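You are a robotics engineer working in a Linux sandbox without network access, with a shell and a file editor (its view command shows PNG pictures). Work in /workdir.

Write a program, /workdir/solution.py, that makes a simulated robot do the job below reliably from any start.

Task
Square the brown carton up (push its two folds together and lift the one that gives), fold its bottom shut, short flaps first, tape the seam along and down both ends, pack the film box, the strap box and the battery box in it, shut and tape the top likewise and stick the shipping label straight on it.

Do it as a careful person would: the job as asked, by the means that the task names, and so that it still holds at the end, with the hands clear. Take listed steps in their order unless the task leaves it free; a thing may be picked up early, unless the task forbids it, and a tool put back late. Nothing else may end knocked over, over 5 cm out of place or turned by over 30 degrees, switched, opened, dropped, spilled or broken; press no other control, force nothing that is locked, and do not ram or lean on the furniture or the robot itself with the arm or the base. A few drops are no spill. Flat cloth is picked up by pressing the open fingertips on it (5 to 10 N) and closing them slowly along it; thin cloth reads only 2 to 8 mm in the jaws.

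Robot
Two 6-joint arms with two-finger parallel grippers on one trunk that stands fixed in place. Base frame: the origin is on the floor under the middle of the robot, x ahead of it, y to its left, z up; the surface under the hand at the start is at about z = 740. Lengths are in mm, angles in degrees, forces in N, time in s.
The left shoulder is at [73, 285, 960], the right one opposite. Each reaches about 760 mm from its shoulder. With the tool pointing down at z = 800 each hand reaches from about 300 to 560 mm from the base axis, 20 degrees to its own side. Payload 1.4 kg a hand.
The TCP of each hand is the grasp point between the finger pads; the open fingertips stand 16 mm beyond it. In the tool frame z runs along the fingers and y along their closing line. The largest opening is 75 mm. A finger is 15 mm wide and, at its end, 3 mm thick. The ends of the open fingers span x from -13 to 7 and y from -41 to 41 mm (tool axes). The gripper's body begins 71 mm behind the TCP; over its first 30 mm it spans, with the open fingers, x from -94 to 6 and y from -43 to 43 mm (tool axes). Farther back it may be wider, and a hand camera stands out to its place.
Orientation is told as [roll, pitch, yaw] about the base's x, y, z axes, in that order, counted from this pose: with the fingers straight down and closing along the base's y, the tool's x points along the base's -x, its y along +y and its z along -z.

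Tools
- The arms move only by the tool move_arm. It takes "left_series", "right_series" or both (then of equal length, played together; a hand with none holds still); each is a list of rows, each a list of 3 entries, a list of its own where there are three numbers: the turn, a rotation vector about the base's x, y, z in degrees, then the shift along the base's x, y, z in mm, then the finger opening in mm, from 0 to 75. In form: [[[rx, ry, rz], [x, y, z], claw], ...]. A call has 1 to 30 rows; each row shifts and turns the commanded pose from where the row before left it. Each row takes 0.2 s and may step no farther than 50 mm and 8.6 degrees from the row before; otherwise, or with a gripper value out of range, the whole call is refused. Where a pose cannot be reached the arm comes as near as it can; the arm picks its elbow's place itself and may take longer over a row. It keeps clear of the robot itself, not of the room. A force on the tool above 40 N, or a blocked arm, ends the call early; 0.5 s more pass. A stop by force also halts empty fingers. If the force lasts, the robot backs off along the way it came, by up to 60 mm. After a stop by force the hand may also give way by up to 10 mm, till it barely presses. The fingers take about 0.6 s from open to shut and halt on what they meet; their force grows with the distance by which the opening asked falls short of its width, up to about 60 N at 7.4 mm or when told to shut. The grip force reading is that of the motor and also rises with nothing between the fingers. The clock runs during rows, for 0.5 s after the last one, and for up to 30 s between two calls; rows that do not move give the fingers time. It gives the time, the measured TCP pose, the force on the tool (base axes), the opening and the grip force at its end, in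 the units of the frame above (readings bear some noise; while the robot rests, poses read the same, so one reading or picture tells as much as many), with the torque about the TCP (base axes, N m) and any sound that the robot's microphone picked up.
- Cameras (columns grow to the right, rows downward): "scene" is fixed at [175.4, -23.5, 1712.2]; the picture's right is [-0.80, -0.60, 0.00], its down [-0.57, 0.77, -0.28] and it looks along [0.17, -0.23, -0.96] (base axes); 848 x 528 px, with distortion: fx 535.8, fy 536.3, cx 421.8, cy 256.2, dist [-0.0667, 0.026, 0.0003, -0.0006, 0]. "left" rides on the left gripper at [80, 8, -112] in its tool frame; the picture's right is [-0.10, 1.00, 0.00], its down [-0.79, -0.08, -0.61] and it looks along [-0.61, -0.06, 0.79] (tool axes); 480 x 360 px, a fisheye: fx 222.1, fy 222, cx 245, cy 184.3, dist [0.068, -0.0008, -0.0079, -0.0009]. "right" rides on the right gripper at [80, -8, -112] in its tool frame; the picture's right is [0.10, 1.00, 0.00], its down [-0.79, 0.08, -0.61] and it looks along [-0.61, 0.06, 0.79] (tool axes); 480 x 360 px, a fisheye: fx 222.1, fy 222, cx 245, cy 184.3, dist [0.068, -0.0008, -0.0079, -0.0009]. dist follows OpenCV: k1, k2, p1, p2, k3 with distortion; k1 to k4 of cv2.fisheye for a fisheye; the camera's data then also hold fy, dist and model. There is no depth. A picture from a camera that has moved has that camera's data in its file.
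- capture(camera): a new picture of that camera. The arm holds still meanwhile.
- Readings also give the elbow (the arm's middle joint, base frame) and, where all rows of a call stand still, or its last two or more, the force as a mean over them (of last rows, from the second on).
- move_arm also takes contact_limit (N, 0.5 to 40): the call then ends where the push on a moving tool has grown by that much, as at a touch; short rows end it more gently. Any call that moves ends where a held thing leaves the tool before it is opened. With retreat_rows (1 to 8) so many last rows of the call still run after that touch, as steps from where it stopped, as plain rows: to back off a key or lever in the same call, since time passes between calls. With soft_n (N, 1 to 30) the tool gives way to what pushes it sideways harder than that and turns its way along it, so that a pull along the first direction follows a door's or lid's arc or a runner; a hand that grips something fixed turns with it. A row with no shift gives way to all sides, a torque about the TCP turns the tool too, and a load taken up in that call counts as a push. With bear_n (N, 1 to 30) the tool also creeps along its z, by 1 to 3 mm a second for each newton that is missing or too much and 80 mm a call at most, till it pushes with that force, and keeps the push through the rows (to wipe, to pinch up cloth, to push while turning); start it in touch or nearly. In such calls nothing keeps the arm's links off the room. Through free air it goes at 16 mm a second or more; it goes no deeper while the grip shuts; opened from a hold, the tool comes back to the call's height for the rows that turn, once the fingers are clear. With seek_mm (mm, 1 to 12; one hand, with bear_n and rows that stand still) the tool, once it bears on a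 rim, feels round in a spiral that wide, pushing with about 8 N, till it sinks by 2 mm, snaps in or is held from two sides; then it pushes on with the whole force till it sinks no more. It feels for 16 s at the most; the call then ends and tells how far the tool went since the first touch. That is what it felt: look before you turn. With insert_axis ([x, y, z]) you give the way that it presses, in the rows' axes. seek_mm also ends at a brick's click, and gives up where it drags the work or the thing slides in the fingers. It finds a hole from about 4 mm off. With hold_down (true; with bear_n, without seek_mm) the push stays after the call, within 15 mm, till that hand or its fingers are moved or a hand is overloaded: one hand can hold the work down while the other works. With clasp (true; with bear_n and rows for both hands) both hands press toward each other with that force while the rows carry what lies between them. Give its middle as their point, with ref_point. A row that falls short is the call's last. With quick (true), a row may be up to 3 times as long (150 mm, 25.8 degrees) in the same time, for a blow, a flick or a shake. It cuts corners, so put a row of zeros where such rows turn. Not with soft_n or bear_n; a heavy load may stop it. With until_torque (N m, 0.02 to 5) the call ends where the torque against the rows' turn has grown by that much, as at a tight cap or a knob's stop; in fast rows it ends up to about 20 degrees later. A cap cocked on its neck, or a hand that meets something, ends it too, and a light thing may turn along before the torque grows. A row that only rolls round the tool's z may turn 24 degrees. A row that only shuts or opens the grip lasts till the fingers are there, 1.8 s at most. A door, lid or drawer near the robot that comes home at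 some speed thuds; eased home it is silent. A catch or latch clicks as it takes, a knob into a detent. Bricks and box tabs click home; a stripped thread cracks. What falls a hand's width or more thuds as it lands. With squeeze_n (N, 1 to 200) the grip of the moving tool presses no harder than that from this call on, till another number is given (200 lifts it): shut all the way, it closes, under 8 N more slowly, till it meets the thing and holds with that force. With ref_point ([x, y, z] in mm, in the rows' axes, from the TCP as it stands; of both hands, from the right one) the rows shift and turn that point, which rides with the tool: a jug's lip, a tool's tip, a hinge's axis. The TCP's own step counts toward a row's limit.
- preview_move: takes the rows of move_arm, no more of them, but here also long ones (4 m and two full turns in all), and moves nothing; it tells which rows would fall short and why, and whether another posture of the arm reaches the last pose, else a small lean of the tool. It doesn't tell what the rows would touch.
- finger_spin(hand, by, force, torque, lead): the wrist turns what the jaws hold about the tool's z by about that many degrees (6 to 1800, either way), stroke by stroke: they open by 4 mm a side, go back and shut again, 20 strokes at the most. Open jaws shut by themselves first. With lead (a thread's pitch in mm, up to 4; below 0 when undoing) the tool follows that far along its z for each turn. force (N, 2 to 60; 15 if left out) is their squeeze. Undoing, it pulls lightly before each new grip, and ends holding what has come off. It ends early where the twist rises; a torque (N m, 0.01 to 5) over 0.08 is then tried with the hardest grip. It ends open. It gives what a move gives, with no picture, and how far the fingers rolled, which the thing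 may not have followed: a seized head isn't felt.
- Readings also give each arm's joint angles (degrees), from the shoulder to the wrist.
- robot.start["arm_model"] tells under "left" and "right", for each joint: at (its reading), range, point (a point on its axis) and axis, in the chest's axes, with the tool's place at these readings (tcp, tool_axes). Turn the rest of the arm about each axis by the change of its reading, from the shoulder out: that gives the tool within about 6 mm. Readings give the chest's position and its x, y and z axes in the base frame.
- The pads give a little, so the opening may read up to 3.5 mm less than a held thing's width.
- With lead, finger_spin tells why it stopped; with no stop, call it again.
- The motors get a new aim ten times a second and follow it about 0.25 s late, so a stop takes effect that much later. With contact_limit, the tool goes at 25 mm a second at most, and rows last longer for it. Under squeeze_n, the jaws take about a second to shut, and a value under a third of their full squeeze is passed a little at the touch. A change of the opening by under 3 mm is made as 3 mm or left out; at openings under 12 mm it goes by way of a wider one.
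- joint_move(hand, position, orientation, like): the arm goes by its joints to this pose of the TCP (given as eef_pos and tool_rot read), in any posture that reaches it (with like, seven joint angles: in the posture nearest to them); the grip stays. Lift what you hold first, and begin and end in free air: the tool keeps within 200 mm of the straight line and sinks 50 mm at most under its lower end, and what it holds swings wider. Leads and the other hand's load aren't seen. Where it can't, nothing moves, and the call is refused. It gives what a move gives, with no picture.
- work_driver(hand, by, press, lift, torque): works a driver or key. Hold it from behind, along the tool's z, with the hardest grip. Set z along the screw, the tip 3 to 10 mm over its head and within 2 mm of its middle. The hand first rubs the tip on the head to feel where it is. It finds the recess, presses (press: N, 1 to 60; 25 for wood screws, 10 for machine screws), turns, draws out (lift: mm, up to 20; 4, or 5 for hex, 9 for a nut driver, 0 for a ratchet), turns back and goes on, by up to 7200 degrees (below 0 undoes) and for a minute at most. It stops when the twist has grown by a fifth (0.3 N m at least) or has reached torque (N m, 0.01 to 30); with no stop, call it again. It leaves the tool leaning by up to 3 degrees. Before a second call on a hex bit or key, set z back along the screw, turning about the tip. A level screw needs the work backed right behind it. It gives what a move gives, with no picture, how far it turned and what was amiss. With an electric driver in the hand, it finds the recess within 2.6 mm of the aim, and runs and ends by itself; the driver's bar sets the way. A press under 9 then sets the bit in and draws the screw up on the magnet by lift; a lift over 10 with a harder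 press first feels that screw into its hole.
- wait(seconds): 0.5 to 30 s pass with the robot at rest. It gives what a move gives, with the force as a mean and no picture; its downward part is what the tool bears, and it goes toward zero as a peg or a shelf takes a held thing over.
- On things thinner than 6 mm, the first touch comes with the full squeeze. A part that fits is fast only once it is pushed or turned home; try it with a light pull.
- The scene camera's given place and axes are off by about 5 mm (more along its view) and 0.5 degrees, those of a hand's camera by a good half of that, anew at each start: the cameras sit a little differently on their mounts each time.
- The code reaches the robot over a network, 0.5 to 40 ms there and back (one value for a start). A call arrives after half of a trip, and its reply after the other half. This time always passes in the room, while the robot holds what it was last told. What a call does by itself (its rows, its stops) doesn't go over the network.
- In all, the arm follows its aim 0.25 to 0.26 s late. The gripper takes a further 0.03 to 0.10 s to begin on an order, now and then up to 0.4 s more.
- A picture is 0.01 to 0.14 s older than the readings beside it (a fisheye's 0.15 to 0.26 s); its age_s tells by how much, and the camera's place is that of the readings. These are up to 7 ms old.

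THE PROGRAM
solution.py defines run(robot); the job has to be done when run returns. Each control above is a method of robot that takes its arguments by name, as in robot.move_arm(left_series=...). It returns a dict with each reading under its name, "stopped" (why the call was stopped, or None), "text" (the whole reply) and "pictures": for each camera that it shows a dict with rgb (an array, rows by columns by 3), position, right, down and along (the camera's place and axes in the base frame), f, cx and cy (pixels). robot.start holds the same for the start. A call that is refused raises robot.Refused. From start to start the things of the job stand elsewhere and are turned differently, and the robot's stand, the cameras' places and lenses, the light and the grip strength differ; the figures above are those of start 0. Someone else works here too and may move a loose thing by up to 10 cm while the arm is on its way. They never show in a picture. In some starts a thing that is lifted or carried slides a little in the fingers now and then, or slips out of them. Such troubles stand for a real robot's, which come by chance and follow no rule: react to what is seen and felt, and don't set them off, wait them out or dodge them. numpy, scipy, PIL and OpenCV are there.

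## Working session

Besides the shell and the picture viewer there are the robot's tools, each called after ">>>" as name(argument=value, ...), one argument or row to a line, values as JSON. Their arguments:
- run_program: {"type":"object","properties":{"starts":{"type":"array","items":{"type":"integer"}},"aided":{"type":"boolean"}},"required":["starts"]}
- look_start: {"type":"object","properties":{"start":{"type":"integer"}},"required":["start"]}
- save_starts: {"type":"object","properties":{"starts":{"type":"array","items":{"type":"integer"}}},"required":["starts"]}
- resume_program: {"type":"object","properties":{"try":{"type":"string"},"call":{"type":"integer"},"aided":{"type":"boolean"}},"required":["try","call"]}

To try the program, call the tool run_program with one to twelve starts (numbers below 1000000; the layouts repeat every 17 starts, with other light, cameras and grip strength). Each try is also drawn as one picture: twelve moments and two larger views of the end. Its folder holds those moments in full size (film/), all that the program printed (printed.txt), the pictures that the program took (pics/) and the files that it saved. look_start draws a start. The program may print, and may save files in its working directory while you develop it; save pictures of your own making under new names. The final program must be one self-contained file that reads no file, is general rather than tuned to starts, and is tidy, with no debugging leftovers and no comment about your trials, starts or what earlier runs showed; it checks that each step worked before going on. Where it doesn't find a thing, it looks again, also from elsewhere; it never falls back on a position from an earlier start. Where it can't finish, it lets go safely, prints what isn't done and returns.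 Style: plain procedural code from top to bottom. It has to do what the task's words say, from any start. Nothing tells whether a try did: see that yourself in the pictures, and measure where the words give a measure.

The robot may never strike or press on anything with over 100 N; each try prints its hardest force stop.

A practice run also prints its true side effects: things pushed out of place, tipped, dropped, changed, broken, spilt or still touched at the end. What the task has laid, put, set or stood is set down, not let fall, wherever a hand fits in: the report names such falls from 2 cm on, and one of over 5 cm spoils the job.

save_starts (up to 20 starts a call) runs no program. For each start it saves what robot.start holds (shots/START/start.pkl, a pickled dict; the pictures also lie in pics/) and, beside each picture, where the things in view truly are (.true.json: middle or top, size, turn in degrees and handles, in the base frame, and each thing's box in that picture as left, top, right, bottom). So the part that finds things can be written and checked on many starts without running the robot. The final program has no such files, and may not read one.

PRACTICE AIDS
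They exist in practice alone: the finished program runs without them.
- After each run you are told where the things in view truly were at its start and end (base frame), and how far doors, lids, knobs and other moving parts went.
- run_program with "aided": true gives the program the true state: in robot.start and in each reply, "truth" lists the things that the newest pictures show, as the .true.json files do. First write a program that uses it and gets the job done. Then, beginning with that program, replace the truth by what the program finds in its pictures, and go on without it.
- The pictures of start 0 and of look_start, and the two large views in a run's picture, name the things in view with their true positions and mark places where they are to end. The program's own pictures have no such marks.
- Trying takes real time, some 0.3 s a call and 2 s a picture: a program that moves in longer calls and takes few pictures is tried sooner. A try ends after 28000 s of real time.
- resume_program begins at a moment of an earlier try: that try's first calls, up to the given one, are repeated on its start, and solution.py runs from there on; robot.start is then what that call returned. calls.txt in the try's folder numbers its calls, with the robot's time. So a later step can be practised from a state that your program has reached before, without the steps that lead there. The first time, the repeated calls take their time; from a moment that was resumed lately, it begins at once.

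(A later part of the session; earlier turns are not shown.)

>>> run_program(
  starts=[24,29],
  aided=true,
)

```text
start 24: the program ran to its end; ended at 554 s after 253 calls; force stops 0; side effects: none; picture: runs/074_start24/film.png
truly, at the start (base frame, mm): brown carton middle [391.0, -138.0, 742.0], turned -86.0 degrees; film box middle [529.0, 60.0, 759.0], turned 175.0 degrees; brown carton inside top [346.0, -141.0, 818.0], turned -86.0 degrees; strap box middle [367.0, 78.0, 760.0], turned 55.0 degrees; battery box middle [363.0, 308.0, 755.0], turned 100.0 degrees; shipping label middle [500.0, 229.0, 815.0], turned -72.0 degrees; brown carton front bottom flap middle [302.0, -144.0, 742.0], turned to 0.0 degrees (shut 90.0, open 0.0); brown carton left wall middle [388.0, -103.0, 748.0], turned to 2.0 degrees (shut 90.0, open 0.0); brown carton left bottom flap middle [304.0, -109.0, 748.0], turned to 0.0 degrees (shut 90.0, open 0.0); brown carton back wall middle [401.0, -288.0, 751.0], turned to 178.0 degrees (shut 90.0, open 0.0); brown carton back bottom flap middle [313.0, -294.0, 751.0], turned to 0.0 degrees (shut 90.0, open 0.0); brown carton left top flap middle [473.0, -97.0, 748.0], turned to 0.0 degrees (shut 90.0, open 0.0); brown carton front top flap middle [480.0, -132.0, 742.0], turned to 0.0 degrees (shut 90.0, open 0.0); brown carton back top flap middle [490.0, -281.0, 751.0], turned to 0.0 degrees (shut 90.0, open 0.0); red tape gun middle [414.0, -516.0, 769.0], turned 10.0 degrees; carton leaflet middle [739.0, -114.0, 873.0], turned -79.0 degrees
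truly, at the end (base frame, mm): brown carton middle [234.0, 32.0, 866.0], turned -103.0 degrees; film box middle [532.0, 70.0, 759.0], turned 178.0 degrees; strap box middle [396.0, 170.0, 760.0], turned 59.0 degrees; battery box middle [363.0, 308.0, 755.0], turned 100.0 degrees; shipping label middle [500.0, 229.0, 815.0], turned -72.0 degrees
truly, parts that move: brown carton front bottom flap turns from 90 (shut) to 0 (open) degrees: 0 at the start, 0 to 52.8 on the way, 28.2 at the end; brown carton left wall turns from 90 (shut) to 0 (open) degrees: 2 at the start, 2 to 135 on the way, 87.4 at the end; brown carton left bottom flap turns from 90 (shut) to 0 (open) degrees: 0 at the start, 0 to 149.2 on the way, 92.8 at the end; brown carton back wall turns from 90 (shut) to 0 (open) degrees: 178 at the start, 45 to 178 on the way, 92.6 at the end; brown carton back bottom flap turns from 90 (shut) to 0 (open) degrees: 0 at the start, -10 to 80.4 on the way, 37.6 at the end; brown carton left top flap turns from 90 (shut) to 0 (open) degrees: 0 at the start, 0 to 1.7 on the way, 1.2 at the end; brown carton front top flap turns from 90 (shut) to 0 (open) degrees: 0 at the start, -0.9 to 5 on the way, 1.1 at the end; brown carton back top flap turns from 90 (shut) to 0 (open) degrees: 0 at the start, -1.5 to 7.1 on the way, 0.4 at the end

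start 29: the program ran to its end; ended at 532 s after 240 calls; force stops 0; side effects: order gun is still touched; picture: runs/074_start29/film.png
truly, at the start (base frame, mm): brown carton middle [387.0, -297.0, 742.0], turned -107.0 degrees; film box middle [430.0, -77.0, 759.0], turned -96.0 degrees; brown carton inside top [345.0, -283.0, 818.0], turned -107.0 degrees; strap box middle [286.0, -63.0, 760.0], turned 106.0 degrees; battery box middle [329.0, 142.0, 755.0], turned -158.0 degrees; shipping label middle [528.0, 49.0, 815.0], turned -89.0 degrees; brown carton back wall middle [343.0, -440.0, 751.0], turned to 178.0 degrees (shut 90.0, open 0.0); brown carton back bottom flap middle [258.0, -413.0, 751.0], turned to 0.0 degrees (shut 90.0, open 0.0); brown carton right wall middle [332.0, -473.0, 744.0], turned to 2.0 degrees (shut 90.0, open 0.0); brown carton front bottom flap middle [302.0, -270.0, 742.0], turned to 0.0 degrees (shut 90.0, open 0.0); brown carton right bottom flap middle [251.0, -448.0, 744.0], turned to -0.0 degrees (shut 90.0, open 0.0); brown carton left wall middle [398.0, -263.0, 748.0], turned to 2.0 degrees (shut 90.0, open 0.0); brown carton left bottom flap middle [317.0, -238.0, 748.0], turned to 0.0 degrees (shut 90.0, open 0.0); brown carton back top flap middle [427.0, -466.0, 751.0], turned to 0.0 degrees (shut 90.0, open 0.0); brown carton right top flap middle [413.0, -498.0, 744.0], turned to -0.0 degrees (shut 90.0, open 0.0); brown carton front top flap middle [472.0, -323.0, 742.0], turned to 0.0 degrees (shut 90.0, open 0.0)
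truly, at the end (base frame, mm): brown carton middle [311.0, -329.0, 895.0], turned 172.0 degrees; film box middle [426.0, -30.0, 759.0], turned -103.0 degrees; brown carton inside top [305.0, -373.0, 819.0], turned 172.0 degrees; strap box middle [266.0, -30.0, 760.0], turned 118.0 degrees; battery box middle [329.0, 142.0, 755.0], turned -158.0 degrees; shipping label middle [528.0, 49.0, 815.0], turned -89.0 degrees; red tape gun middle [420.0, -661.0, 888.0], turned 12.0 degrees; brown carton front bottom flap middle [300.0, -402.0, 865.0], turned to 51.6 degrees (shut 90.0, open 0.0); brown carton left bottom flap middle [374.0, -384.0, 820.0], turned to 90.6 degrees (shut 90.0, open 0.0); brown carton back bottom flap middle [294.0, -403.0, 770.0], turned to 47.6 degrees (shut 90.0, open 0.0); brown carton left wall middle [418.0, -344.0, 818.0], turned to 87.4 degrees (shut 90.0, open 0.0); brown carton right bottom flap middle [228.0, -362.0, 817.0], turned to 92.9 degrees (shut 90.0, open 0.0); brown carton back wall middle [304.0, -328.0, 742.0], turned to 92.6 degrees (shut 90.0, open 0.0); brown carton right wall middle [197.0, -312.0, 818.0], turned to 87.4 degrees (shut 90.0, open 0.0); clipboard middle [775.0, -740.0, 749.0], turned 2.0 degrees; brown carton left top flap middle [430.0, -260.0, 818.0], turned to 1.0 degrees (shut 90.0, open 0.0)
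truly, parts that move: brown carton back wall turns from 90 (shut) to 0 (open) degrees: 178 at the start, 45 to 178 on the way, 92.6 at the end; brown carton back bottom flap turns from 90 (shut) to 0 (open) degrees: 0 at the start, -10 to 85.5 on the way, 47.6 at the end; brown carton right wall turns from 90 (shut) to 0 (open) degrees: 2 at the start, 2 to 135 on the way, 87.4 at the end; brown carton front bottom flap turns from 90 (shut) to 0 (open) degrees: 0 at the start, -0.5 to 90.4 on the way, 51.6 at the end; brown carton right bottom flap turns from 90 (shut) to 0 (open) degrees: -0 at the start, -0 to 158.2 on the way, 92.9 at the end; brown carton left wall turns from 90 (shut) to 0 (open) degrees: 2 at the start, 2 to 135 on the way, 87.4 at the end; brown carton left bottom flap turns from 90 (shut) to 0 (open) degrees: 0 at the start, 0 to 154.1 on the way, 90.6 at the end; brown carton back top flap turns from 90 (shut) to 0 (open) degrees: 0 at the start, -0.9 to 5.6 on the way, 1 at the end
```

```bash
cd /workdir/w; ls; wc -l core.py see.py job.py dbg.py; cat logs.sh mk.sh; ls ../runs | tail -5
```

```text
M.pkl
__pycache__
a.png
b.png
clear.py
core.py
core_old.py
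dbg.py
dev.py
dry.py
err.pkl
gun.pkl
job.py
kin.py
last.sh
laststart.pkl
lay.py
lib.py
logs.sh
mk.sh
mont.py
prev.pkl
prev2.pkl
see.py
smoke.py
sol_tape1.py
sol_tape_ok.py
st
st.py
st2
st3
stages.py
starts
stiff.pkl
t1.py
t10.py
t11.py
t12.py
t13.py
t14.py
t15.py
t16.py
t17.py
t18.py
t19.py
t2.py
t20.py
t21.py
t22.py
t23.py
t24.py
t25.py
t26.py
t27.py
t28.py
t29.py
t3.py
t4.py
t5.py
t6.py
t7.py
t8.py
t9.py
tv.py
vt.py
zoom.py
  296 core.py
  274 see.py
  786 job.py
   67 dbg.py
 1423 total
#!/bin/bash
# logs.sh [grep pattern]: logs of the latest run call
n=$(ls -d /workdir/runs/* | tail -1 | xargs basename | cut -d_ -f1)
for d in /workdir/runs/${n}_*; do echo "### $(basename $d)"; grep -E "${1:-.}" $d/log.txt | grep -vE "${X:-^\$}" | cut -c1-${W:-200} | tail -${N:-70}; done
#!/bin/bash
# mk.sh LAST [shots]: development solution.py that runs w/job.py up to step LAST
cat > /workdir/solution.py <<X
import sys; sys.path.insert(0,'/workdir/w')
import job,dbg
def run(robot): dbg.begin(job,robot,${1:-99},${2:-True})
X
073_start18
073_start24
073_start29
074_start24
074_start29
```

```bash
cd /workdir/w; cat core.py
```

```text
import cv2
import numpy as np
from scipy.spatial.transform import Rotation


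class State:
    """What the program knows about the robot and the job."""


S = State()
HANDS = ('left', 'right')
SIDE = {'left': 1, 'right': -1}
TABLE = 740.0


# ------------------------------------------------------------------ geometry
def vec(*a):
    return np.array(a, float)


def unit(v):
    return np.asarray(v, float) / np.linalg.norm(v)


def sin(a):
    return np.sin(np.radians(a))


def cos(a):
    return np.cos(np.radians(a))


def atan(y, x):
    return np.degrees(np.arctan2(y, x))


def turned(v):
    return Rotation.from_rotvec(np.radians(v)).as_matrix()


def turn_of(R):
    return np.degrees(Rotation.from_matrix(R).as_rotvec())


def Rx(a):
    return np.array([[1, 0, 0], [0, cos(a), -sin(a)], [0, sin(a), cos(a)]])


def Ry(a):
    return np.array([[cos(a), 0, sin(a)], [0, 1, 0], [-sin(a), 0, cos(a)]])


def Rz(a):
    return np.array([[cos(a), -sin(a), 0], [sin(a), cos(a), 0], [0, 0, 1]])


UP = vec(0, 0, 1)
DOWN = np.diag([-1.0, 1, -1])


def rpy(roll, pitch, yaw=0):
    return Rz(yaw) @ Ry(pitch) @ Rx(roll) @ DOWN


def frame(z, x=None, y=None):
    z = unit(z)
    x = np.cross(y, z) if x is None else np.asarray(x, float)
    x = unit(x - z * (x @ z))
    return np.array([x, np.cross(z, x), z]).T


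# ------------------------------------------------------------------ the arms
Q_LOW = vec(-148, -88, 2, -88, 2, -118)
Q_HIGH = vec(173, 118, 175, 88, 178, 118)
WRIST = vec(44, 0, 166.3)
UPPER, FORE, BEND = 264.0, np.hypot(245, 60), atan(60, 245)
FLANGE = np.array([[0, 0, 1.0], [0, 1, 0], [-1, 0, 0]])
STIFFNESS = vec(80, 80, 80, 10, 10, 10)
FRICTION = vec(0.36, 1.2, 1.05, 1.05, 1.05, 1.05)
FLEX = 0.35


def arm_model(h, errors=np.zeros(12)):
    """An arm's place, its tilt and its joints' zeros, given how these differ from the drawing."""
    return vec(60, 300 * SIDE[h], 960) + errors[:3], turned(errors[3:6]), errors[6:12]


DRAWING = {h: arm_model(h) for h in HANDS}


def links(h, q, arm=None):
    """Points on the six joints' axes, those axes, and the tool's pose."""
    base, tilt, zeros = arm or S.arm[h]
    s, q = -SIDE[h], q + zeros
    Z = tilt @ Rz(s * q[0])
    shoulder = base + Z @ vec(20, 0, 0)
    elbow = shoulder + Z @ Ry(q[1]) @ vec(0, 0, UPPER)
    knuckle = elbow + Z @ Ry(q[1] + q[2] - 90) @ vec(245, 0, 60)
    R4 = Z @ Ry(q[1] + q[2] - 90 + q[3])
    wrist = knuckle + 74 * R4[:, 0]
    R = R4 @ Rz(SIDE[h] * (q[4] - 90)) @ Rx(s * q[5]) @ FLANGE
    points = np.array([base, shoulder, elbow, knuckle, wrist, wrist])
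    axes = np.array([s * Z[:, 2], Z[:, 1], Z[:, 1], Z[:, 1], SIDE[h] * R4[:, 2], s * R[:, 2]])
    return points, axes, wrist + R @ WRIST, R


def fk(h, q, arm=None):
    return links(h, q, arm)[2:]


def ik(h, p, R):
    """Joint angles for a pose, and how many degrees they keep from their ends."""
    base, tilt, zeros = S.arm[h]
    s = -SIDE[h]
    W = (p - R @ WRIST - base) @ tilt
    a = atan(W[1], W[0])
    local = Rz(-a) @ tilt.T @ R
    d = local[:, 2]
    side = np.degrees(np.arcsin(np.clip(d[1], -1, 1)))
    dip = (atan(-d[2], d[0]) + 120) % 360 - 120
    u, v = np.hypot(W[0], W[1]) - 20 - 74 * cos(dip), W[2] + 74 * sin(dip)
    D = np.hypot(u, v)
    inner = np.degrees(np.arccos(np.clip((UPPER ** 2 + FORE ** 2 - D * D) / (2 * UPPER * FORE), -1, 1)))
    lift = np.degrees(np.arccos(np.clip((UPPER ** 2 + D * D - FORE ** 2) / (2 * UPPER * D), -1, 1)))
    q2, q3 = atan(u, v) - lift, 180 - inner + BEND
    M = (Ry(dip) @ Rz(side)).T @ local @ FLANGE.T
    q = vec(s * a, q2, q3, dip - (q2 + q3 - 90), 90 + SIDE[h] * side, s * atan(M[2, 1], M[1, 1])) - zeros
    return q, min((q - Q_LOW).min(), (Q_HIGH - q).min(), (UPPER + FORE - D) * 0.8)


def margin(h, way):
    return ik(h, way[0], way[1])[1]


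def azimuth(h, p):
    return atan(p[1] - 300 * SIDE[h], p[0] - 60)


def eased(h, way, heading=None):
    """The waypoint, with the fingers leaning outward, or toward the heading, as far as its reach asks."""
    axis = Rz(azimuth(h, way[0]) if heading is None else heading) @ vec(0, -1, 0)
    leaning = [(way[0], turned(axis * a) @ way[1], *way[2:]) for a in range(0, 60, 4)]
    return next((w for w in leaning if margin(h, w) > 4), max(leaning, key=lambda w: margin(h, w)))


def give(h, q, wrench):
    """How far the soft joints yield (degrees) while the tool exerts a wrench about its TCP."""
    points, axes, p, R = links(h, q)
    moments = np.cross((p - points) / 1000, wrench[:3]) + wrench[3:]
    return np.degrees((axes * moments).sum(1) / STIFFNESS)


def read_pose(h):
    return np.array(S.reply[h + '_eef_pos']), rpy(*S.reply[h + '_tool_rot'])


def pose(h):
    return fk(h, joints(h))


def joints(h):
    return np.array(S.reply[h + '_joint angles'])[[0, 1, 3, 4, 5, 6]]


def width(h):
    return S.reply[h + '_width']


def at(p, R, point=(0, 0, 0), push=(0, 0, 0), claw=None):
    """A waypoint: the tool's point (tool axes) is at p and pushes with that force."""
    arm, push = R @ vec(*point), vec(*push)
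    return vec(*p) - arm + FLEX * push, R, np.r_[push, np.cross(arm / 1000, push)], claw


def tip(p, R, push=(0, 0, 0), claw=None, side=0):
    """A waypoint for the fingertips, or with side for one of them."""
    return at(p, R, (0, side, 16), push, claw)


def start_arms(robot):
    S.robot, S.reply, S.arm = robot, robot.start, dict(DRAWING)
    S.sent, S.aim, S.drag, S.claw, S.load, S.last = {}, {}, {}, {}, {}, {}
    S.height, S.heard = 1010, []
    for h in HANDS:
        S.claw[h], S.load[h] = float(np.clip(width(h), 0, 75)), None
        take_reading(h)


def take_reading(h):
    S.sent[h], S.aim[h] = read_pose(h), (*pose(h), np.zeros(6), None)
    S.drag[h], S.last[h] = np.zeros(6), joints(h)


def command(h, q, wrench):
    """The pose to ask for, so that the arm comes to q against its load and its joints' friction."""
    if S.load[h] is not None:
        weight, centre = S.load[h]
        wrench = wrench + np.r_[weight * UP, np.cross(fk(h, q)[1] @ centre / 1000, weight * UP)]
    q = q + give(h, q, wrench)
    S.drag[h] = np.clip(S.drag[h] + (q - S.last[h]) * 5, -1, 1)
    S.last[h] = q
    q = q + S.drag[h] * FRICTION
    q[2] = max(q[2], BEND + 6)
    return fk(h, np.clip(q, Q_LOW + 0.5, Q_HIGH - 0.5), DRAWING[h])


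def rows_needed(a, b, speed, turn):
    far = max(np.linalg.norm(b[0] - a[0]) / speed, np.linalg.norm(turn_of(b[1] @ a[1].T)) / turn)
    return max(1, int(np.ceil(far - 1e-6)))


def between(a, b, t):
    return a[0] + (b[0] - a[0]) * t, turned(turn_of(b[1] @ a[1].T) * t) @ a[1]


def move(speed=30, turn=6, rest=0, swing=False, options={}, **ways):
    """Takes each hand through its waypoints, in straight lines or (swing) by its joints.
    Speed and turn are per row. Tells whether the hands got through."""
    ways = {h: [w] if isinstance(w, tuple) else list(w) for h, w in ways.items()}
    rows = {h: [] for h in ways}
    sent = dict(S.sent)
    for k in range(max(map(len, ways.values()))):
        goal = {h: w[min(k, len(w) - 1)] for h, w in ways.items()}
        ends = {h: (ik(h, *S.aim[h][:2])[0], ik(h, *goal[h][:2])[0]) for h in ways}
        n = max(rows_needed(S.aim[h], goal[h], speed, turn) for h in ways)
        if swing:
            n = max([n] + [int(abs(b - a).max() / turn) for a, b in ends.values()])
        for h in ways:
            S.claw[h] = S.claw[h] if goal[h][3] is None else float(goal[h][3])
            if margin(h, goal[h]) < -1: print('UNREACH', h, goal[h][0].round(), ends[h][1].round())  # DEV
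        for t in np.arange(1, n + 1) / n:
            step = {}
            for h in ways:
                a, b = ends[h]
                q = a + (b - a) * t if swing else ik(h, *between(S.aim[h], goal[h], t))[0]
                step[h] = command(h, q, S.aim[h][2] + (goal[h][2] - S.aim[h][2]) * t)
            parts = max(rows_needed(sent[h], step[h], 48, 8.3) for h in ways)
            for h in ways:
                rows[h] += [(*between(sent[h], step[h], (i + 1) / parts), S.claw[h]) for i in range(parts)]
            sent.update(step)
        S.aim.update(goal)
    for h in ways:
        rows[h] += rows[h][-1:] * rest
    return play(rows, options)


def play(rows, options):
    for first in range(0, max(map(len, rows.values())), 30):
        series, sent = {}, dict(S.sent)
        for h in rows:
            series[h + '_series'] = []
            for p, R, claw in rows[h][first:first + 30]:
                series[h + '_series'].append([turn_of(R @ sent[h][1].T).tolist(), (p - sent[h][0]).tolist(), claw])
                sent[h] = (p, R)
        S.reply, S.sent = S.robot.move_arm(**series, **options), sent
        S.heard += [line for line in S.reply['text'].split('\n') if line.startswith('heard')]
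        if S.reply['stopped'] or 'out of reach' in S.reply['text']:
            print('STOP', str(S.reply['stopped'] or [l for l in S.reply['text'].split('\n') if 'out of reach' in l]).replace('stopped in ', '').split('(the readings')[0].split('; the commanded')[0])  # DEV
            for h in rows:
                take_reading(h)
            return False
    return True


def raised(h, way):
    return eased(h, (vec(*way[0][:2], max(way[0][2], S.height)), way[1], np.zeros(6), None))


def travel(speed=20, **ways):
    """Up, across above everything on the table, and down to the waypoint."""
    low = {h: raised(h, S.aim[h]) for h in ways if S.aim[h][0][2] < S.height - 5}
    high = {h: (*raised(h, w)[:3], w[3]) for h, w in ways.items()}
    return ((not low or move(speed=35, **low)) and move(speed=45, turn=8, swing=True, **high)
            and (all(w[0][2] >= S.height for w in ways.values()) or move(speed=speed, **ways)))


def grip(rest=2, options={}, **claws):
    return move(rest=rest, options=options, **{h: (*S.aim[h][:3], c) for h, c in claws.items()})


def shifted(h, d, claw=None):
    return S.aim[h][0] + d, S.aim[h][1], np.zeros(6), claw


def wait(seconds):
    S.reply = S.robot.wait(seconds=seconds)


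def fingertips(h):
    p, R = pose(h)
    return p + 16 * R[:, 2]


def together(*steps):
    """Turns a row of steps for both hands into each hand's waypoints."""
    return {h: [step[h] for step in steps] for h in steps[0]}
```

```bash
cd /workdir/w; sed -n 1,400p job.py
```

```text
from see import *  # DEV
from dbg import *  # DEV


# ------------------------------------------------------------------ looking round
class Trouble(Exception):
    """A step that could not be done."""


GLANCES = {'left': [((330, -30, 910), (0, -40, -120)), ((390, 90, 980), (30, -10, -40)), ((430, 170, 900), (-30, -50, 0)),
                    ((420, 230, 920), (-50, 30, 30)), ((350, -240, 950), (-40, 30, 30))],
           'right': [((480, -360, 900), (-50, -40, 110)), ((320, -190, 930), (-10, 20, 110)), ((400, -450, 940), (-10, 0, 20)),
                     ((380, -290, 920), (50, 30, -70)), ((410, 20, 980), (20, -20, -60))]}
BOUNDS = {name: (-size[:2] / 2, size[:2] / 2, size[2]) for name, (colour, size) in BOXES.items()}
BOUNDS.update({'tape gun': ((-152, -60), (150, 62), 56), 'label': ((-57, -60), (85, 60), 75), 'carton': ((-79, -114), (79, 114), 181)})
HAND = np.array([(-3, 39, 8, 6), (-3, -39, 8, 6), (-15, 39, -25, 10), (-15, -39, -25, 10), (80, 0, -112, 20), (40, 0, -122, 8),
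                 (-44, 0, -130, 40), (-44, 0, -166, 45)] + [(x, y, -88, 18) for x in (-78, -44, -10) for y in (-27, 27)], float)


def outward(h, heading, radius, z, lean):
    return eased(h, at(vec(60, 300 * SIDE[h], z) + Rz(heading) @ vec(radius, 0, 0), rpy(0, -lean, heading)))


def parking(h, eye):
    """The heading and radius at which an arm hides least of the work from the scene camera."""
    work = np.vstack([block(range(300, 601, 50), range(-650, 301, 50), (760,)), block(range(300, 551, 25), range(-425, -49, 25), (745, 950))])
    rays = (work - eye) / np.linalg.norm(work - eye, axis=1, keepdims=True)

    def hidden(way):
        P = np.vstack([links(h, ik(h, *way[:2])[0])[0][1:5], way[0]])
        balls = np.vstack([np.linspace(a, b, 6) for a, b in zip(P, P[1:])]) - eye
        return np.sum(np.linalg.norm(np.cross(rays[:, None], balls), axis=2).min(1) < 85)

    return min(((heading * SIDE[h], radius) for heading in (100, 80, 120, 60, 40, 20, 0, -20, -40) for radius in (260, 190)),
               key=lambda p: hidden(outward(h, *p, 1070, 25)))


def park(*hands):
    ways = {h: outward(h, *S.parking[h], 1070, 25) for h in hands or HANDS}
    ways = {h: way for h, way in ways.items() if np.linalg.norm(S.aim[h][0] - way[0]) > 1}
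    if ways and not travel(**ways) and not travel(**ways):
        raise Trouble('the arms cannot get clear')


def glance(h):
    move(rest=2, **{h: S.aim[h]})
    return take(h)


def views(*spots):
    """The scene camera's picture, then one from a free hand over each of the spots."""
    free = [h for h in HANDS if S.load[h] is None]
    park(*free)
    yield take('scene')
    for h, spot in spots:
        if h in free:
            travel(**{h: outward(h, azimuth(h, spot), 230, 1070, 18)})
            pic = glance(h)
            park(h)
            yield pic


def spot(pic, name, near, reach, turn):
    """Locates a loose thing. The label is hidden from the search for the box that has its colour."""
    if name == 'strap box' and 'label' in S.things:
        outline = cv2.convexHull(project(pic, frame_of(S.things['label'], 815)(block((-65, 65), (-45, 45), (0,)))).astype(np.int32))
        pic = dict(pic, tones=cv2.fillConvexPoly(pic['tones'].copy(), outline, (9, 9, 9)))
    return locate(pic, SHAPES[name], near, reach, turn)


def find(*names):
    """Looks for loose things all over the table."""
    best = dict.fromkeys(names, 0.35)
    spots = [('left', (480, 100)), ('right', (460, -560)), ('right', (480, -100)), ('left', (480, 400))]
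    for pic in views(*(spots[1:2] + spots if names == ('tape gun',) else spots)):
        for name in names:
            if best[name] < 0.64:
                place, quality = spot(pic, name, vec(480, -150, 0), 550, 90 if name in BOXES else 180)
                versus(name, place, quality, pic)  # DEV
                if quality > best[name]:
                    best[name], S.things[name] = quality, place
        if min(best.values()) >= 0.64:
            return
    for name in names:
        if best[name] <= 0.35:
            raise Trouble('the %s is nowhere to be seen' % name)


def still_there(h, name):
    """Looks at a thing from the hand that is about to take it, and notes where it is now."""
    pic = glance(h)
    place, quality = spot(pic, name, S.things[name], 120, 36)
    versus(name, place, quality, pic)  # DEV
    if quality < 0.35:
        find(name)
        return False
    shift, S.things[name] = abs(place - S.things[name]), place
    return (shift < (15, 15, 10)).all()


def see_carton(shapes):
    """Finds the carton again, and tells the key of the shape that suits it best."""
    best = (0.45, None, None)
    for pic in views(('right', S.carton), ('left', S.carton)):
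        for reach, turn in ((40, 12), (220, 48)):
            for key, shape in shapes.items():
                place, quality = locate(pic, shape, S.carton, reach, turn)
                best = max(best, (quality, key, place), key=lambda t: t[0])
            if best[0] > 0.8:
                break
        versus('carton', best[2], best[0], pic, best[1], shapes)  # DEV
        if best[0] > 0.7:
            break
    if best[2] is None:
        raise Trouble('the carton is not to be seen as it should be')
    S.carton = best[2]
    return best[1]


def see_flaps(*states):
    """Finds the standing carton, and tells which of these angles of its long and short flaps it shows."""
    return see_carton({state: standing_carton(S.hinge, *state) for state in states})


def holds(h, low, high):
    return low < width(h) < high


def survey():
    """Calibrates arms and cameras on the flat carton and the table's edges, then finds everything."""
    S.teal, S.things, S.carton = {}, {}, vec(430, -160, 0)
    S.errors = {name: np.zeros(len(spread)) for name, spread in SPREAD.items()}
    S.parking = {h: parking(h, np.array(S.robot.start['pictures']['scene']['position'])) for h in HANDS}
    print('parking', S.parking)  # DEV
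    for attempt in range(3):
        see_carton({0: FLAT_CARTON})
        pics, before = [take('scene')], S.carton
        S.height = 940
        for h, ways in GLANCES.items():
            for p, angles in ways:
                travel(**{h: at(p, rpy(*angles), claw=0)})
                pics.append(glance(h))
            park(h)
        S.height = 1010
        see_carton({0: FLAT_CARTON})
        if abs(S.carton - before).max() < 3:
            marks, disagreement = calibrate(pics, np.r_[before, table_edges(pics[0])])
            print('calibration', marks, disagreement, S.errors)  # DEV
            if disagreement < 1:
                S.carton, S.edge = marks[:3], marks[3]
                for h in HANDS:
                    S.aim[h] = (*pose(h), np.zeros(6), None)
                find('label', 'tape gun', *BOXES)
                S.gun_home = S.things['tape gun']
                return
    raise Trouble('the cameras do not agree')


# ------------------------------------------------------------------ keeping clear
def room(points, radii=0, but=()):
    """The least distance of these balls from the things on the table."""
    least = 200
    for name, place in S.things.items():
        if name not in but:
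            low, high, height = BOUNDS[name]
            local = (points - vec(*place[:2], TABLE)) @ Rz(place[2])
            beyond = local - np.clip(local, (*low, 0), (*high, height))
            least = min(least, (np.linalg.norm(beyond, axis=1) - radii).min())
    return least


def leeway(h, way, but=()):
    """How freely a hand takes up a waypoint: mm from things, or the like from the ends of its joints."""
    q, degrees = ik(h, *way[:2])
    points = np.vstack([way[0] + HAND[:, :3] @ way[1].T, links(h, q)[0][3]])
    return min(room(points, np.r_[HAND[:, 3], 48], but), 2 * degrees + 6)


# ------------------------------------------------------------------ squaring the carton up
def backstop(place, push=0, down=0, up=0):
    """The shut left fingers on the table, as a stop for the fold that stays down."""
    Z = Rz(place[2])
    way = tip(frame_of(place, TABLE)(-15, 120 + up / 5, 1 + up), Z @ rpy(-26, -15), Z @ vec(0, -push, -down), 0)
    return eased('left', way, place[2])


def lifter(place, angle, push=0, out=0, up=0):
    """The shut right fingers against the fold that gives, when the side walls are at that angle."""
    Z, dip, lead = Rz(place[2]), angle * 0.6, np.interp(angle, (2, 10, 60, 75), (-2, 6, 6, 1))
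    p = frame_of(place, TABLE)(-15, -109 - 150 * cos(angle) - out, 150 * sin(angle) + lead + up)
    R = Z @ rpy(np.interp(angle, (30, 75), (7, -5)), -15 - angle / 10)
    return eased('right', tip(p, R, Z @ vec(0, cos(dip), -sin(dip)) * push, 0), place[2])


def astride(place, angle, roll, up, across=0, claw=50):
    """The open right fingers astride the upper right fold."""
    R = Rz(place[2]) @ rpy(roll, -15)
    drop = claw * R[2, 1]
    y = -110 - 150 * cos(angle) + min(drop * cos(angle) / sin(angle), 10) + across
    p = frame_of(place, TABLE)(-15, y, 8 + 150 * sin(angle) - drop + up)
    return eased('right', tip(p, R, claw=claw, side=-claw / 2), place[2])


def squaring_place():
    outline = np.vstack([block((-126, 126), np.linspace(-260, 110, 12), (0,)), block(np.linspace(-126, 126, 9), (-260, 110), (0,))])

    def merit(place):
        W = frame_of(place, TABLE)
        ways = [('left', backstop(place)), ('right', lifter(place, 2, out=20)), ('right', by_flap(W(-51, 0, 156), place[2], 35))]
        return min([room(W(outline)) - 25] + [leeway(h, way) for h, way in ways] + [12]) - abs(place[1] + 150) / 40 - abs(place[2]) / 8

    x = np.clip(S.edge + 270, 420, 445)
    return max((vec(x, y, yaw) for y in range(-100, -330, -10) for yaw in range(-20, 21, 5)), key=merit)


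def slide_flat_carton(goal):
    a, b = [frame_of(place, 750)(0, -75, 0) for place in (S.carton, goal)]
    turn = goal[2] - S.carton[2]
    start = eased('right', tip(a, rpy(0, -8, azimuth('right', a) - turn / 2), claw=75))[1]
    drag = unit(b - a + 1e-3) * 4
    travel(right=eased('right', tip(a + 50 * UP, start, claw=75)))
    move(speed=12, rest=2, right=[tip(a, start), tip(a, start, -9 * UP)])
    move(speed=15, turn=3, rest=2, right=[tip(a, start, drag - 9 * UP), tip(b, Rz(turn) @ start, drag - 9 * UP)])
    show('right')  # DEV
    move(speed=15, right=tip(b + 50 * UP, Rz(turn) @ start))
    S.carton = goal


def raise_fold(place):
    """Pushes the two folds together and lifts the one that gives. If the whole carton tilts instead, pushes harder."""
    travel(left=backstop(place, up=55), right=lifter(place, 2, out=22, up=55))
    move(speed=12, rest=2, left=backstop(place), right=lifter(place, 2, out=20))
    show()  # DEV
    for hardest in (26, 30, 33):
        for angle, push in ((2, 5), (2, hardest), (10, hardest), (20, 16), (30, 12), (45, 8), (55, 7)):
            move(speed=6, turn=3, rest=1, left=backstop(place, 0.8 * push, 4), right=lifter(place, angle, push))
            if angle in (10, 55): show(); shot('open')  # DEV
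        if (fingertips('right') - S.aim['right'][0]) @ Rz(place[2])[:, 1] > -15:
            move(speed=6, turn=3, rest=3, left=backstop(place, 3, 4), right=lifter(place, 75, 5))
            move(speed=12, right=[lifter(place, 55), lifter(place, 35), lifter(place, 25, out=30, up=10)])
            return True
        move(speed=8, rest=1, right=[lifter(place, 25, 8), lifter(place, 2, 5)])
    return False


def fold_over(place):
    """Folds the tube far over the other way and holds it there, so that it springs back to square."""
    W, Z = frame_of(place, TABLE), Rz(place[2])
    move(speed=20, right=[shifted('right', 70 * UP), astride(place, 25, 35, 75, -22, 72)])
    move(speed=12, rest=1, right=astride(place, 25, 35, 0, -22, 72))
    show('right'); shot('astride')  # DEV
    stages = (30, 35, 3, 0), (45, 35, 8, 10), (60, 32, 12, 15), (75, 30, 12, 15), (90, 30, 3, 15), (102, 28, -10, 10)
    move(speed=10, rest=1, right=[astride(place, *stage) for stage in stages])
    show(); shot('102')  # DEV
    move(speed=15, left=[eased('left', tip(W(-30, 200, 110), Z @ rpy(-40, -15))), eased('left', tip(W(-80, 330, 170), Z @ rpy(-20, -15)))])
    move(speed=8, rest=1, right=[astride(place, *stage) for stage in ((115, 25, -12, 5), (130, 20, -12), (135, 15, -20))])
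    wait(25)
    show('right'); shot('135')  # DEV
    stages = (130, 15, 5), (115, 15, 10, -5), (100, 15, 15, -10), (80, 25, 25, -25), (70, 25, 70, -45)
    move(speed=10, right=[astride(place, *stage) for stage in stages])


def square_up():
    shapes = {0: FLAT_CARTON, **{angle: lying_carton(angle) for angle in (20, 35, 50, 70, 80, 85, 90, 95, 100)}}
    goal, S.angle = squaring_place(), 0
    print('squaring place', goal)  # DEV
    for attempt in range(4):
        for _ in range(3):
            if S.angle == 0 and (abs(S.carton - goal) > (15, 12, 6)).any():
                slide_flat_carton(goal)
                S.angle = see_carton(shapes)
        if S.angle > 0:
            travel(left=backstop(S.carton, up=55), right=astride(S.carton, 25, 35, 75, -22, 72))
            move(speed=12, rest=1, left=[backstop(S.carton), backstop(S.carton, 3, 4)])
        if S.angle > 0 or raise_fold(S.carton):
            fold_over(S.carton)
        S.angle = see_carton(shapes)
        if S.angle >= 80:
            return
    raise Trouble('it does not stay open')


def by_flap(hinge, yaw, slope, bend=None, claw=None):
    """The right hand on the long flap that has this hinge; at slope 90 it comes from above."""
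    Q = Rz(yaw) @ Ry(slope)
    return at(hinge - Rz(yaw) @ Ry(slope if bend is None else bend) @ vec(54, 0, 0), frame(Q @ Rz(20)[:, 0], y=Q @ UP), claw=claw)


def stand_up():
    """Lifts the tube by its near upper flap and stands it on its far end."""
    find(*BOXES)
    S.hinge = 917
    S.work = goal = work_place()
    yaw = S.carton[2]
    print('work place', goal)  # DEV
    hinge = frame_of(S.carton, TABLE)(-51, -75 * cos(S.angle), 6 + 150 * sin(S.angle))
    way = by_flap(hinge, yaw, 35, 0, 75)
    travel(right=at(way[0] - 60 * way[1][:, 2] + 20 * UP, way[1], claw=75))
    move(speed=15, rest=1, right=way)
    show('right'); shot('flap')  # DEV
    for claw, bend, up in ((40, 5, 0), (24, 15, 4), (14, 25, 6), (0, 35, 8)):
        move(rest=1, right=by_flap(hinge + up * UP, yaw, 35, bend, claw))
    grip(right=0)
    show('right')  # DEV

    def tilted(angle, up):
        return eased('right', by_flap(vec(goal[0] - 79, goal[1], TABLE + up) + Ry(angle) @ vec(-177, 0, 156), 0, 80), 0)

    move(speed=15, turn=4, rest=2, right=[by_flap(hinge + 70 * UP, yaw, 55), tilted(68, 25)])
    show('right'); shot('hang')  # DEV
    move(speed=10, rest=2, right=[tilted(69, -4), tilted(78, -4), tilted(88, -4)])
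    show('right'); shot('stand')  # DEV
    grip(right=40)
    move(right=eased('right', shifted('right', -60 * S.aim['right'][1][:, 2])))
    S.carton, S.height = goal, 1070
    S.angle = see_carton({angle: standing_carton(917, angle=angle) for angle in (75, 80, 85, 90, 95, 100)})


# ------------------------------------------------------------------ folding the flaps
def at_short_flap(h, place, inward, up, lean, claw=75, down=0):
    """The inner of the open fingers at a short flap, the outer one outside its wall."""
    p = frame_of(place, S.hinge - 4)(-10, SIDE[h] * (110 - inward), up)
    ways = [eased(h, tip(p, rpy(-SIDE[h] * (lean + more), -20, place[2]), -down * UP, claw, -SIDE[h] * (claw / 2 + 2)), place[2])
            for more in (0, 5, 10, 15)]
    return next((way for way in ways if margin(h, way) > 4), ways[-1])


def fold_short_flaps():
    """Folds both in at once, and squeezes them against their walls so that they stay level."""
    def both(*stages):
        return together(*[{h: at_short_flap(h, S.carton, *stage) for h in HANDS} for stage in stages])

    for attempt in range(3):
        travel(**{h: at_short_flap(h, S.carton, -30, 100, 25) for h in HANDS})
        move(speed=15, **both((-25, 55, 25)))
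        show(); shot('short')  # DEV
        move(speed=12, **both((20, 48, 25), (38, 22, 20), (38, 0, 15), (35, -35, 12)))
        show(); shot('short')  # DEV
        move(speed=8, rest=2, options=dict(squeeze_n=16), **both((32, -36, 10, 50, 2), (22, -34, 8, 20, 2)))
        wait(8)
        show(); shot('short')  # DEV
        move(speed=15, options=dict(squeeze_n=200), **both((35, -30, 12, 60), (38, 10, 15), (20, 50, 20), (-10, 110, 25)))
        if see_flaps((0, 90), (0, 0)) == (0, 90):
            return
    raise Trouble('the short flaps stand up')


def at_long_flap(place, side, angle, out=0, down=0, claw=None):
    """The left hand at the left corner of the far (side 1) or near long flap, folded in by that angle."""
    Q = Rz(place[2]) @ Ry(-side * angle)
    R = Q @ frame((0, -cos(24), -sin(24)), x=(0, sin(24), -cos(24)))
    return at(frame_of(place, S.hinge)(side * 77, 0, 0) + Q @ vec(0, 98, 60) - out * R[:, 2], R, push=-down * UP, claw=claw)


def crease(side):
    """Takes a long flap by its corner and rolls it down. It springs back about half the way."""
    travel(left=at_long_flap(S.carton, side, 0, 60, claw=60))
    move(speed=15, rest=1, left=at_long_flap(S.carton, side, 0))
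    grip(3, left=0)
    show('left'); shot('pinch')  # DEV
    held = holds('left', 1, 7)
    if held:
        for angle in (30, 60, 80):
            move(speed=15, turn=5, left=at_long_flap(S.carton, side, angle, down=2 + angle / 25))
        wait(6)
        show('left'); shot('down')  # DEV
        move(speed=15, turn=5, left=at_long_flap(S.carton, side, 50, down=1))
    grip(2, left=25)
    move(speed=20, left=at_long_flap(S.carton, side, 50 * held, 60))
    return held


def fold_long_flaps():
    for side in (1, -1):
        for attempt in range(3):
            if crease(side):
                break
            see_flaps((0, 90))
        else:
            raise Trouble('a long flap cannot be taken')
    if see_flaps((0, 90), (45, 90)) != (45, 90):
        raise Trouble('the long flaps stand up')


# ------------------------------------------------------------------ taping
GUN_LEAN = 15


def gun_point(along, left):
    """A point of the gun, in the axes of the hand that holds it."""
    return vec((along + 60) * cos(GUN_LEAN), -(left + 17), (along + 60) * sin(GUN_LEAN))


def at_handle(place, up=0, claw=None):
    u = Rz(place[2])[:, 0]
    return at(frame_of(place, 769 + up)(-60, -17, 0), frame(u * sin(GUN_LEAN) - UP * cos(GUN_LEAN), x=u), claw=claw)


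def over_gun(place, claw=None):
    p, R = at_handle(place, 120)[:2]
```

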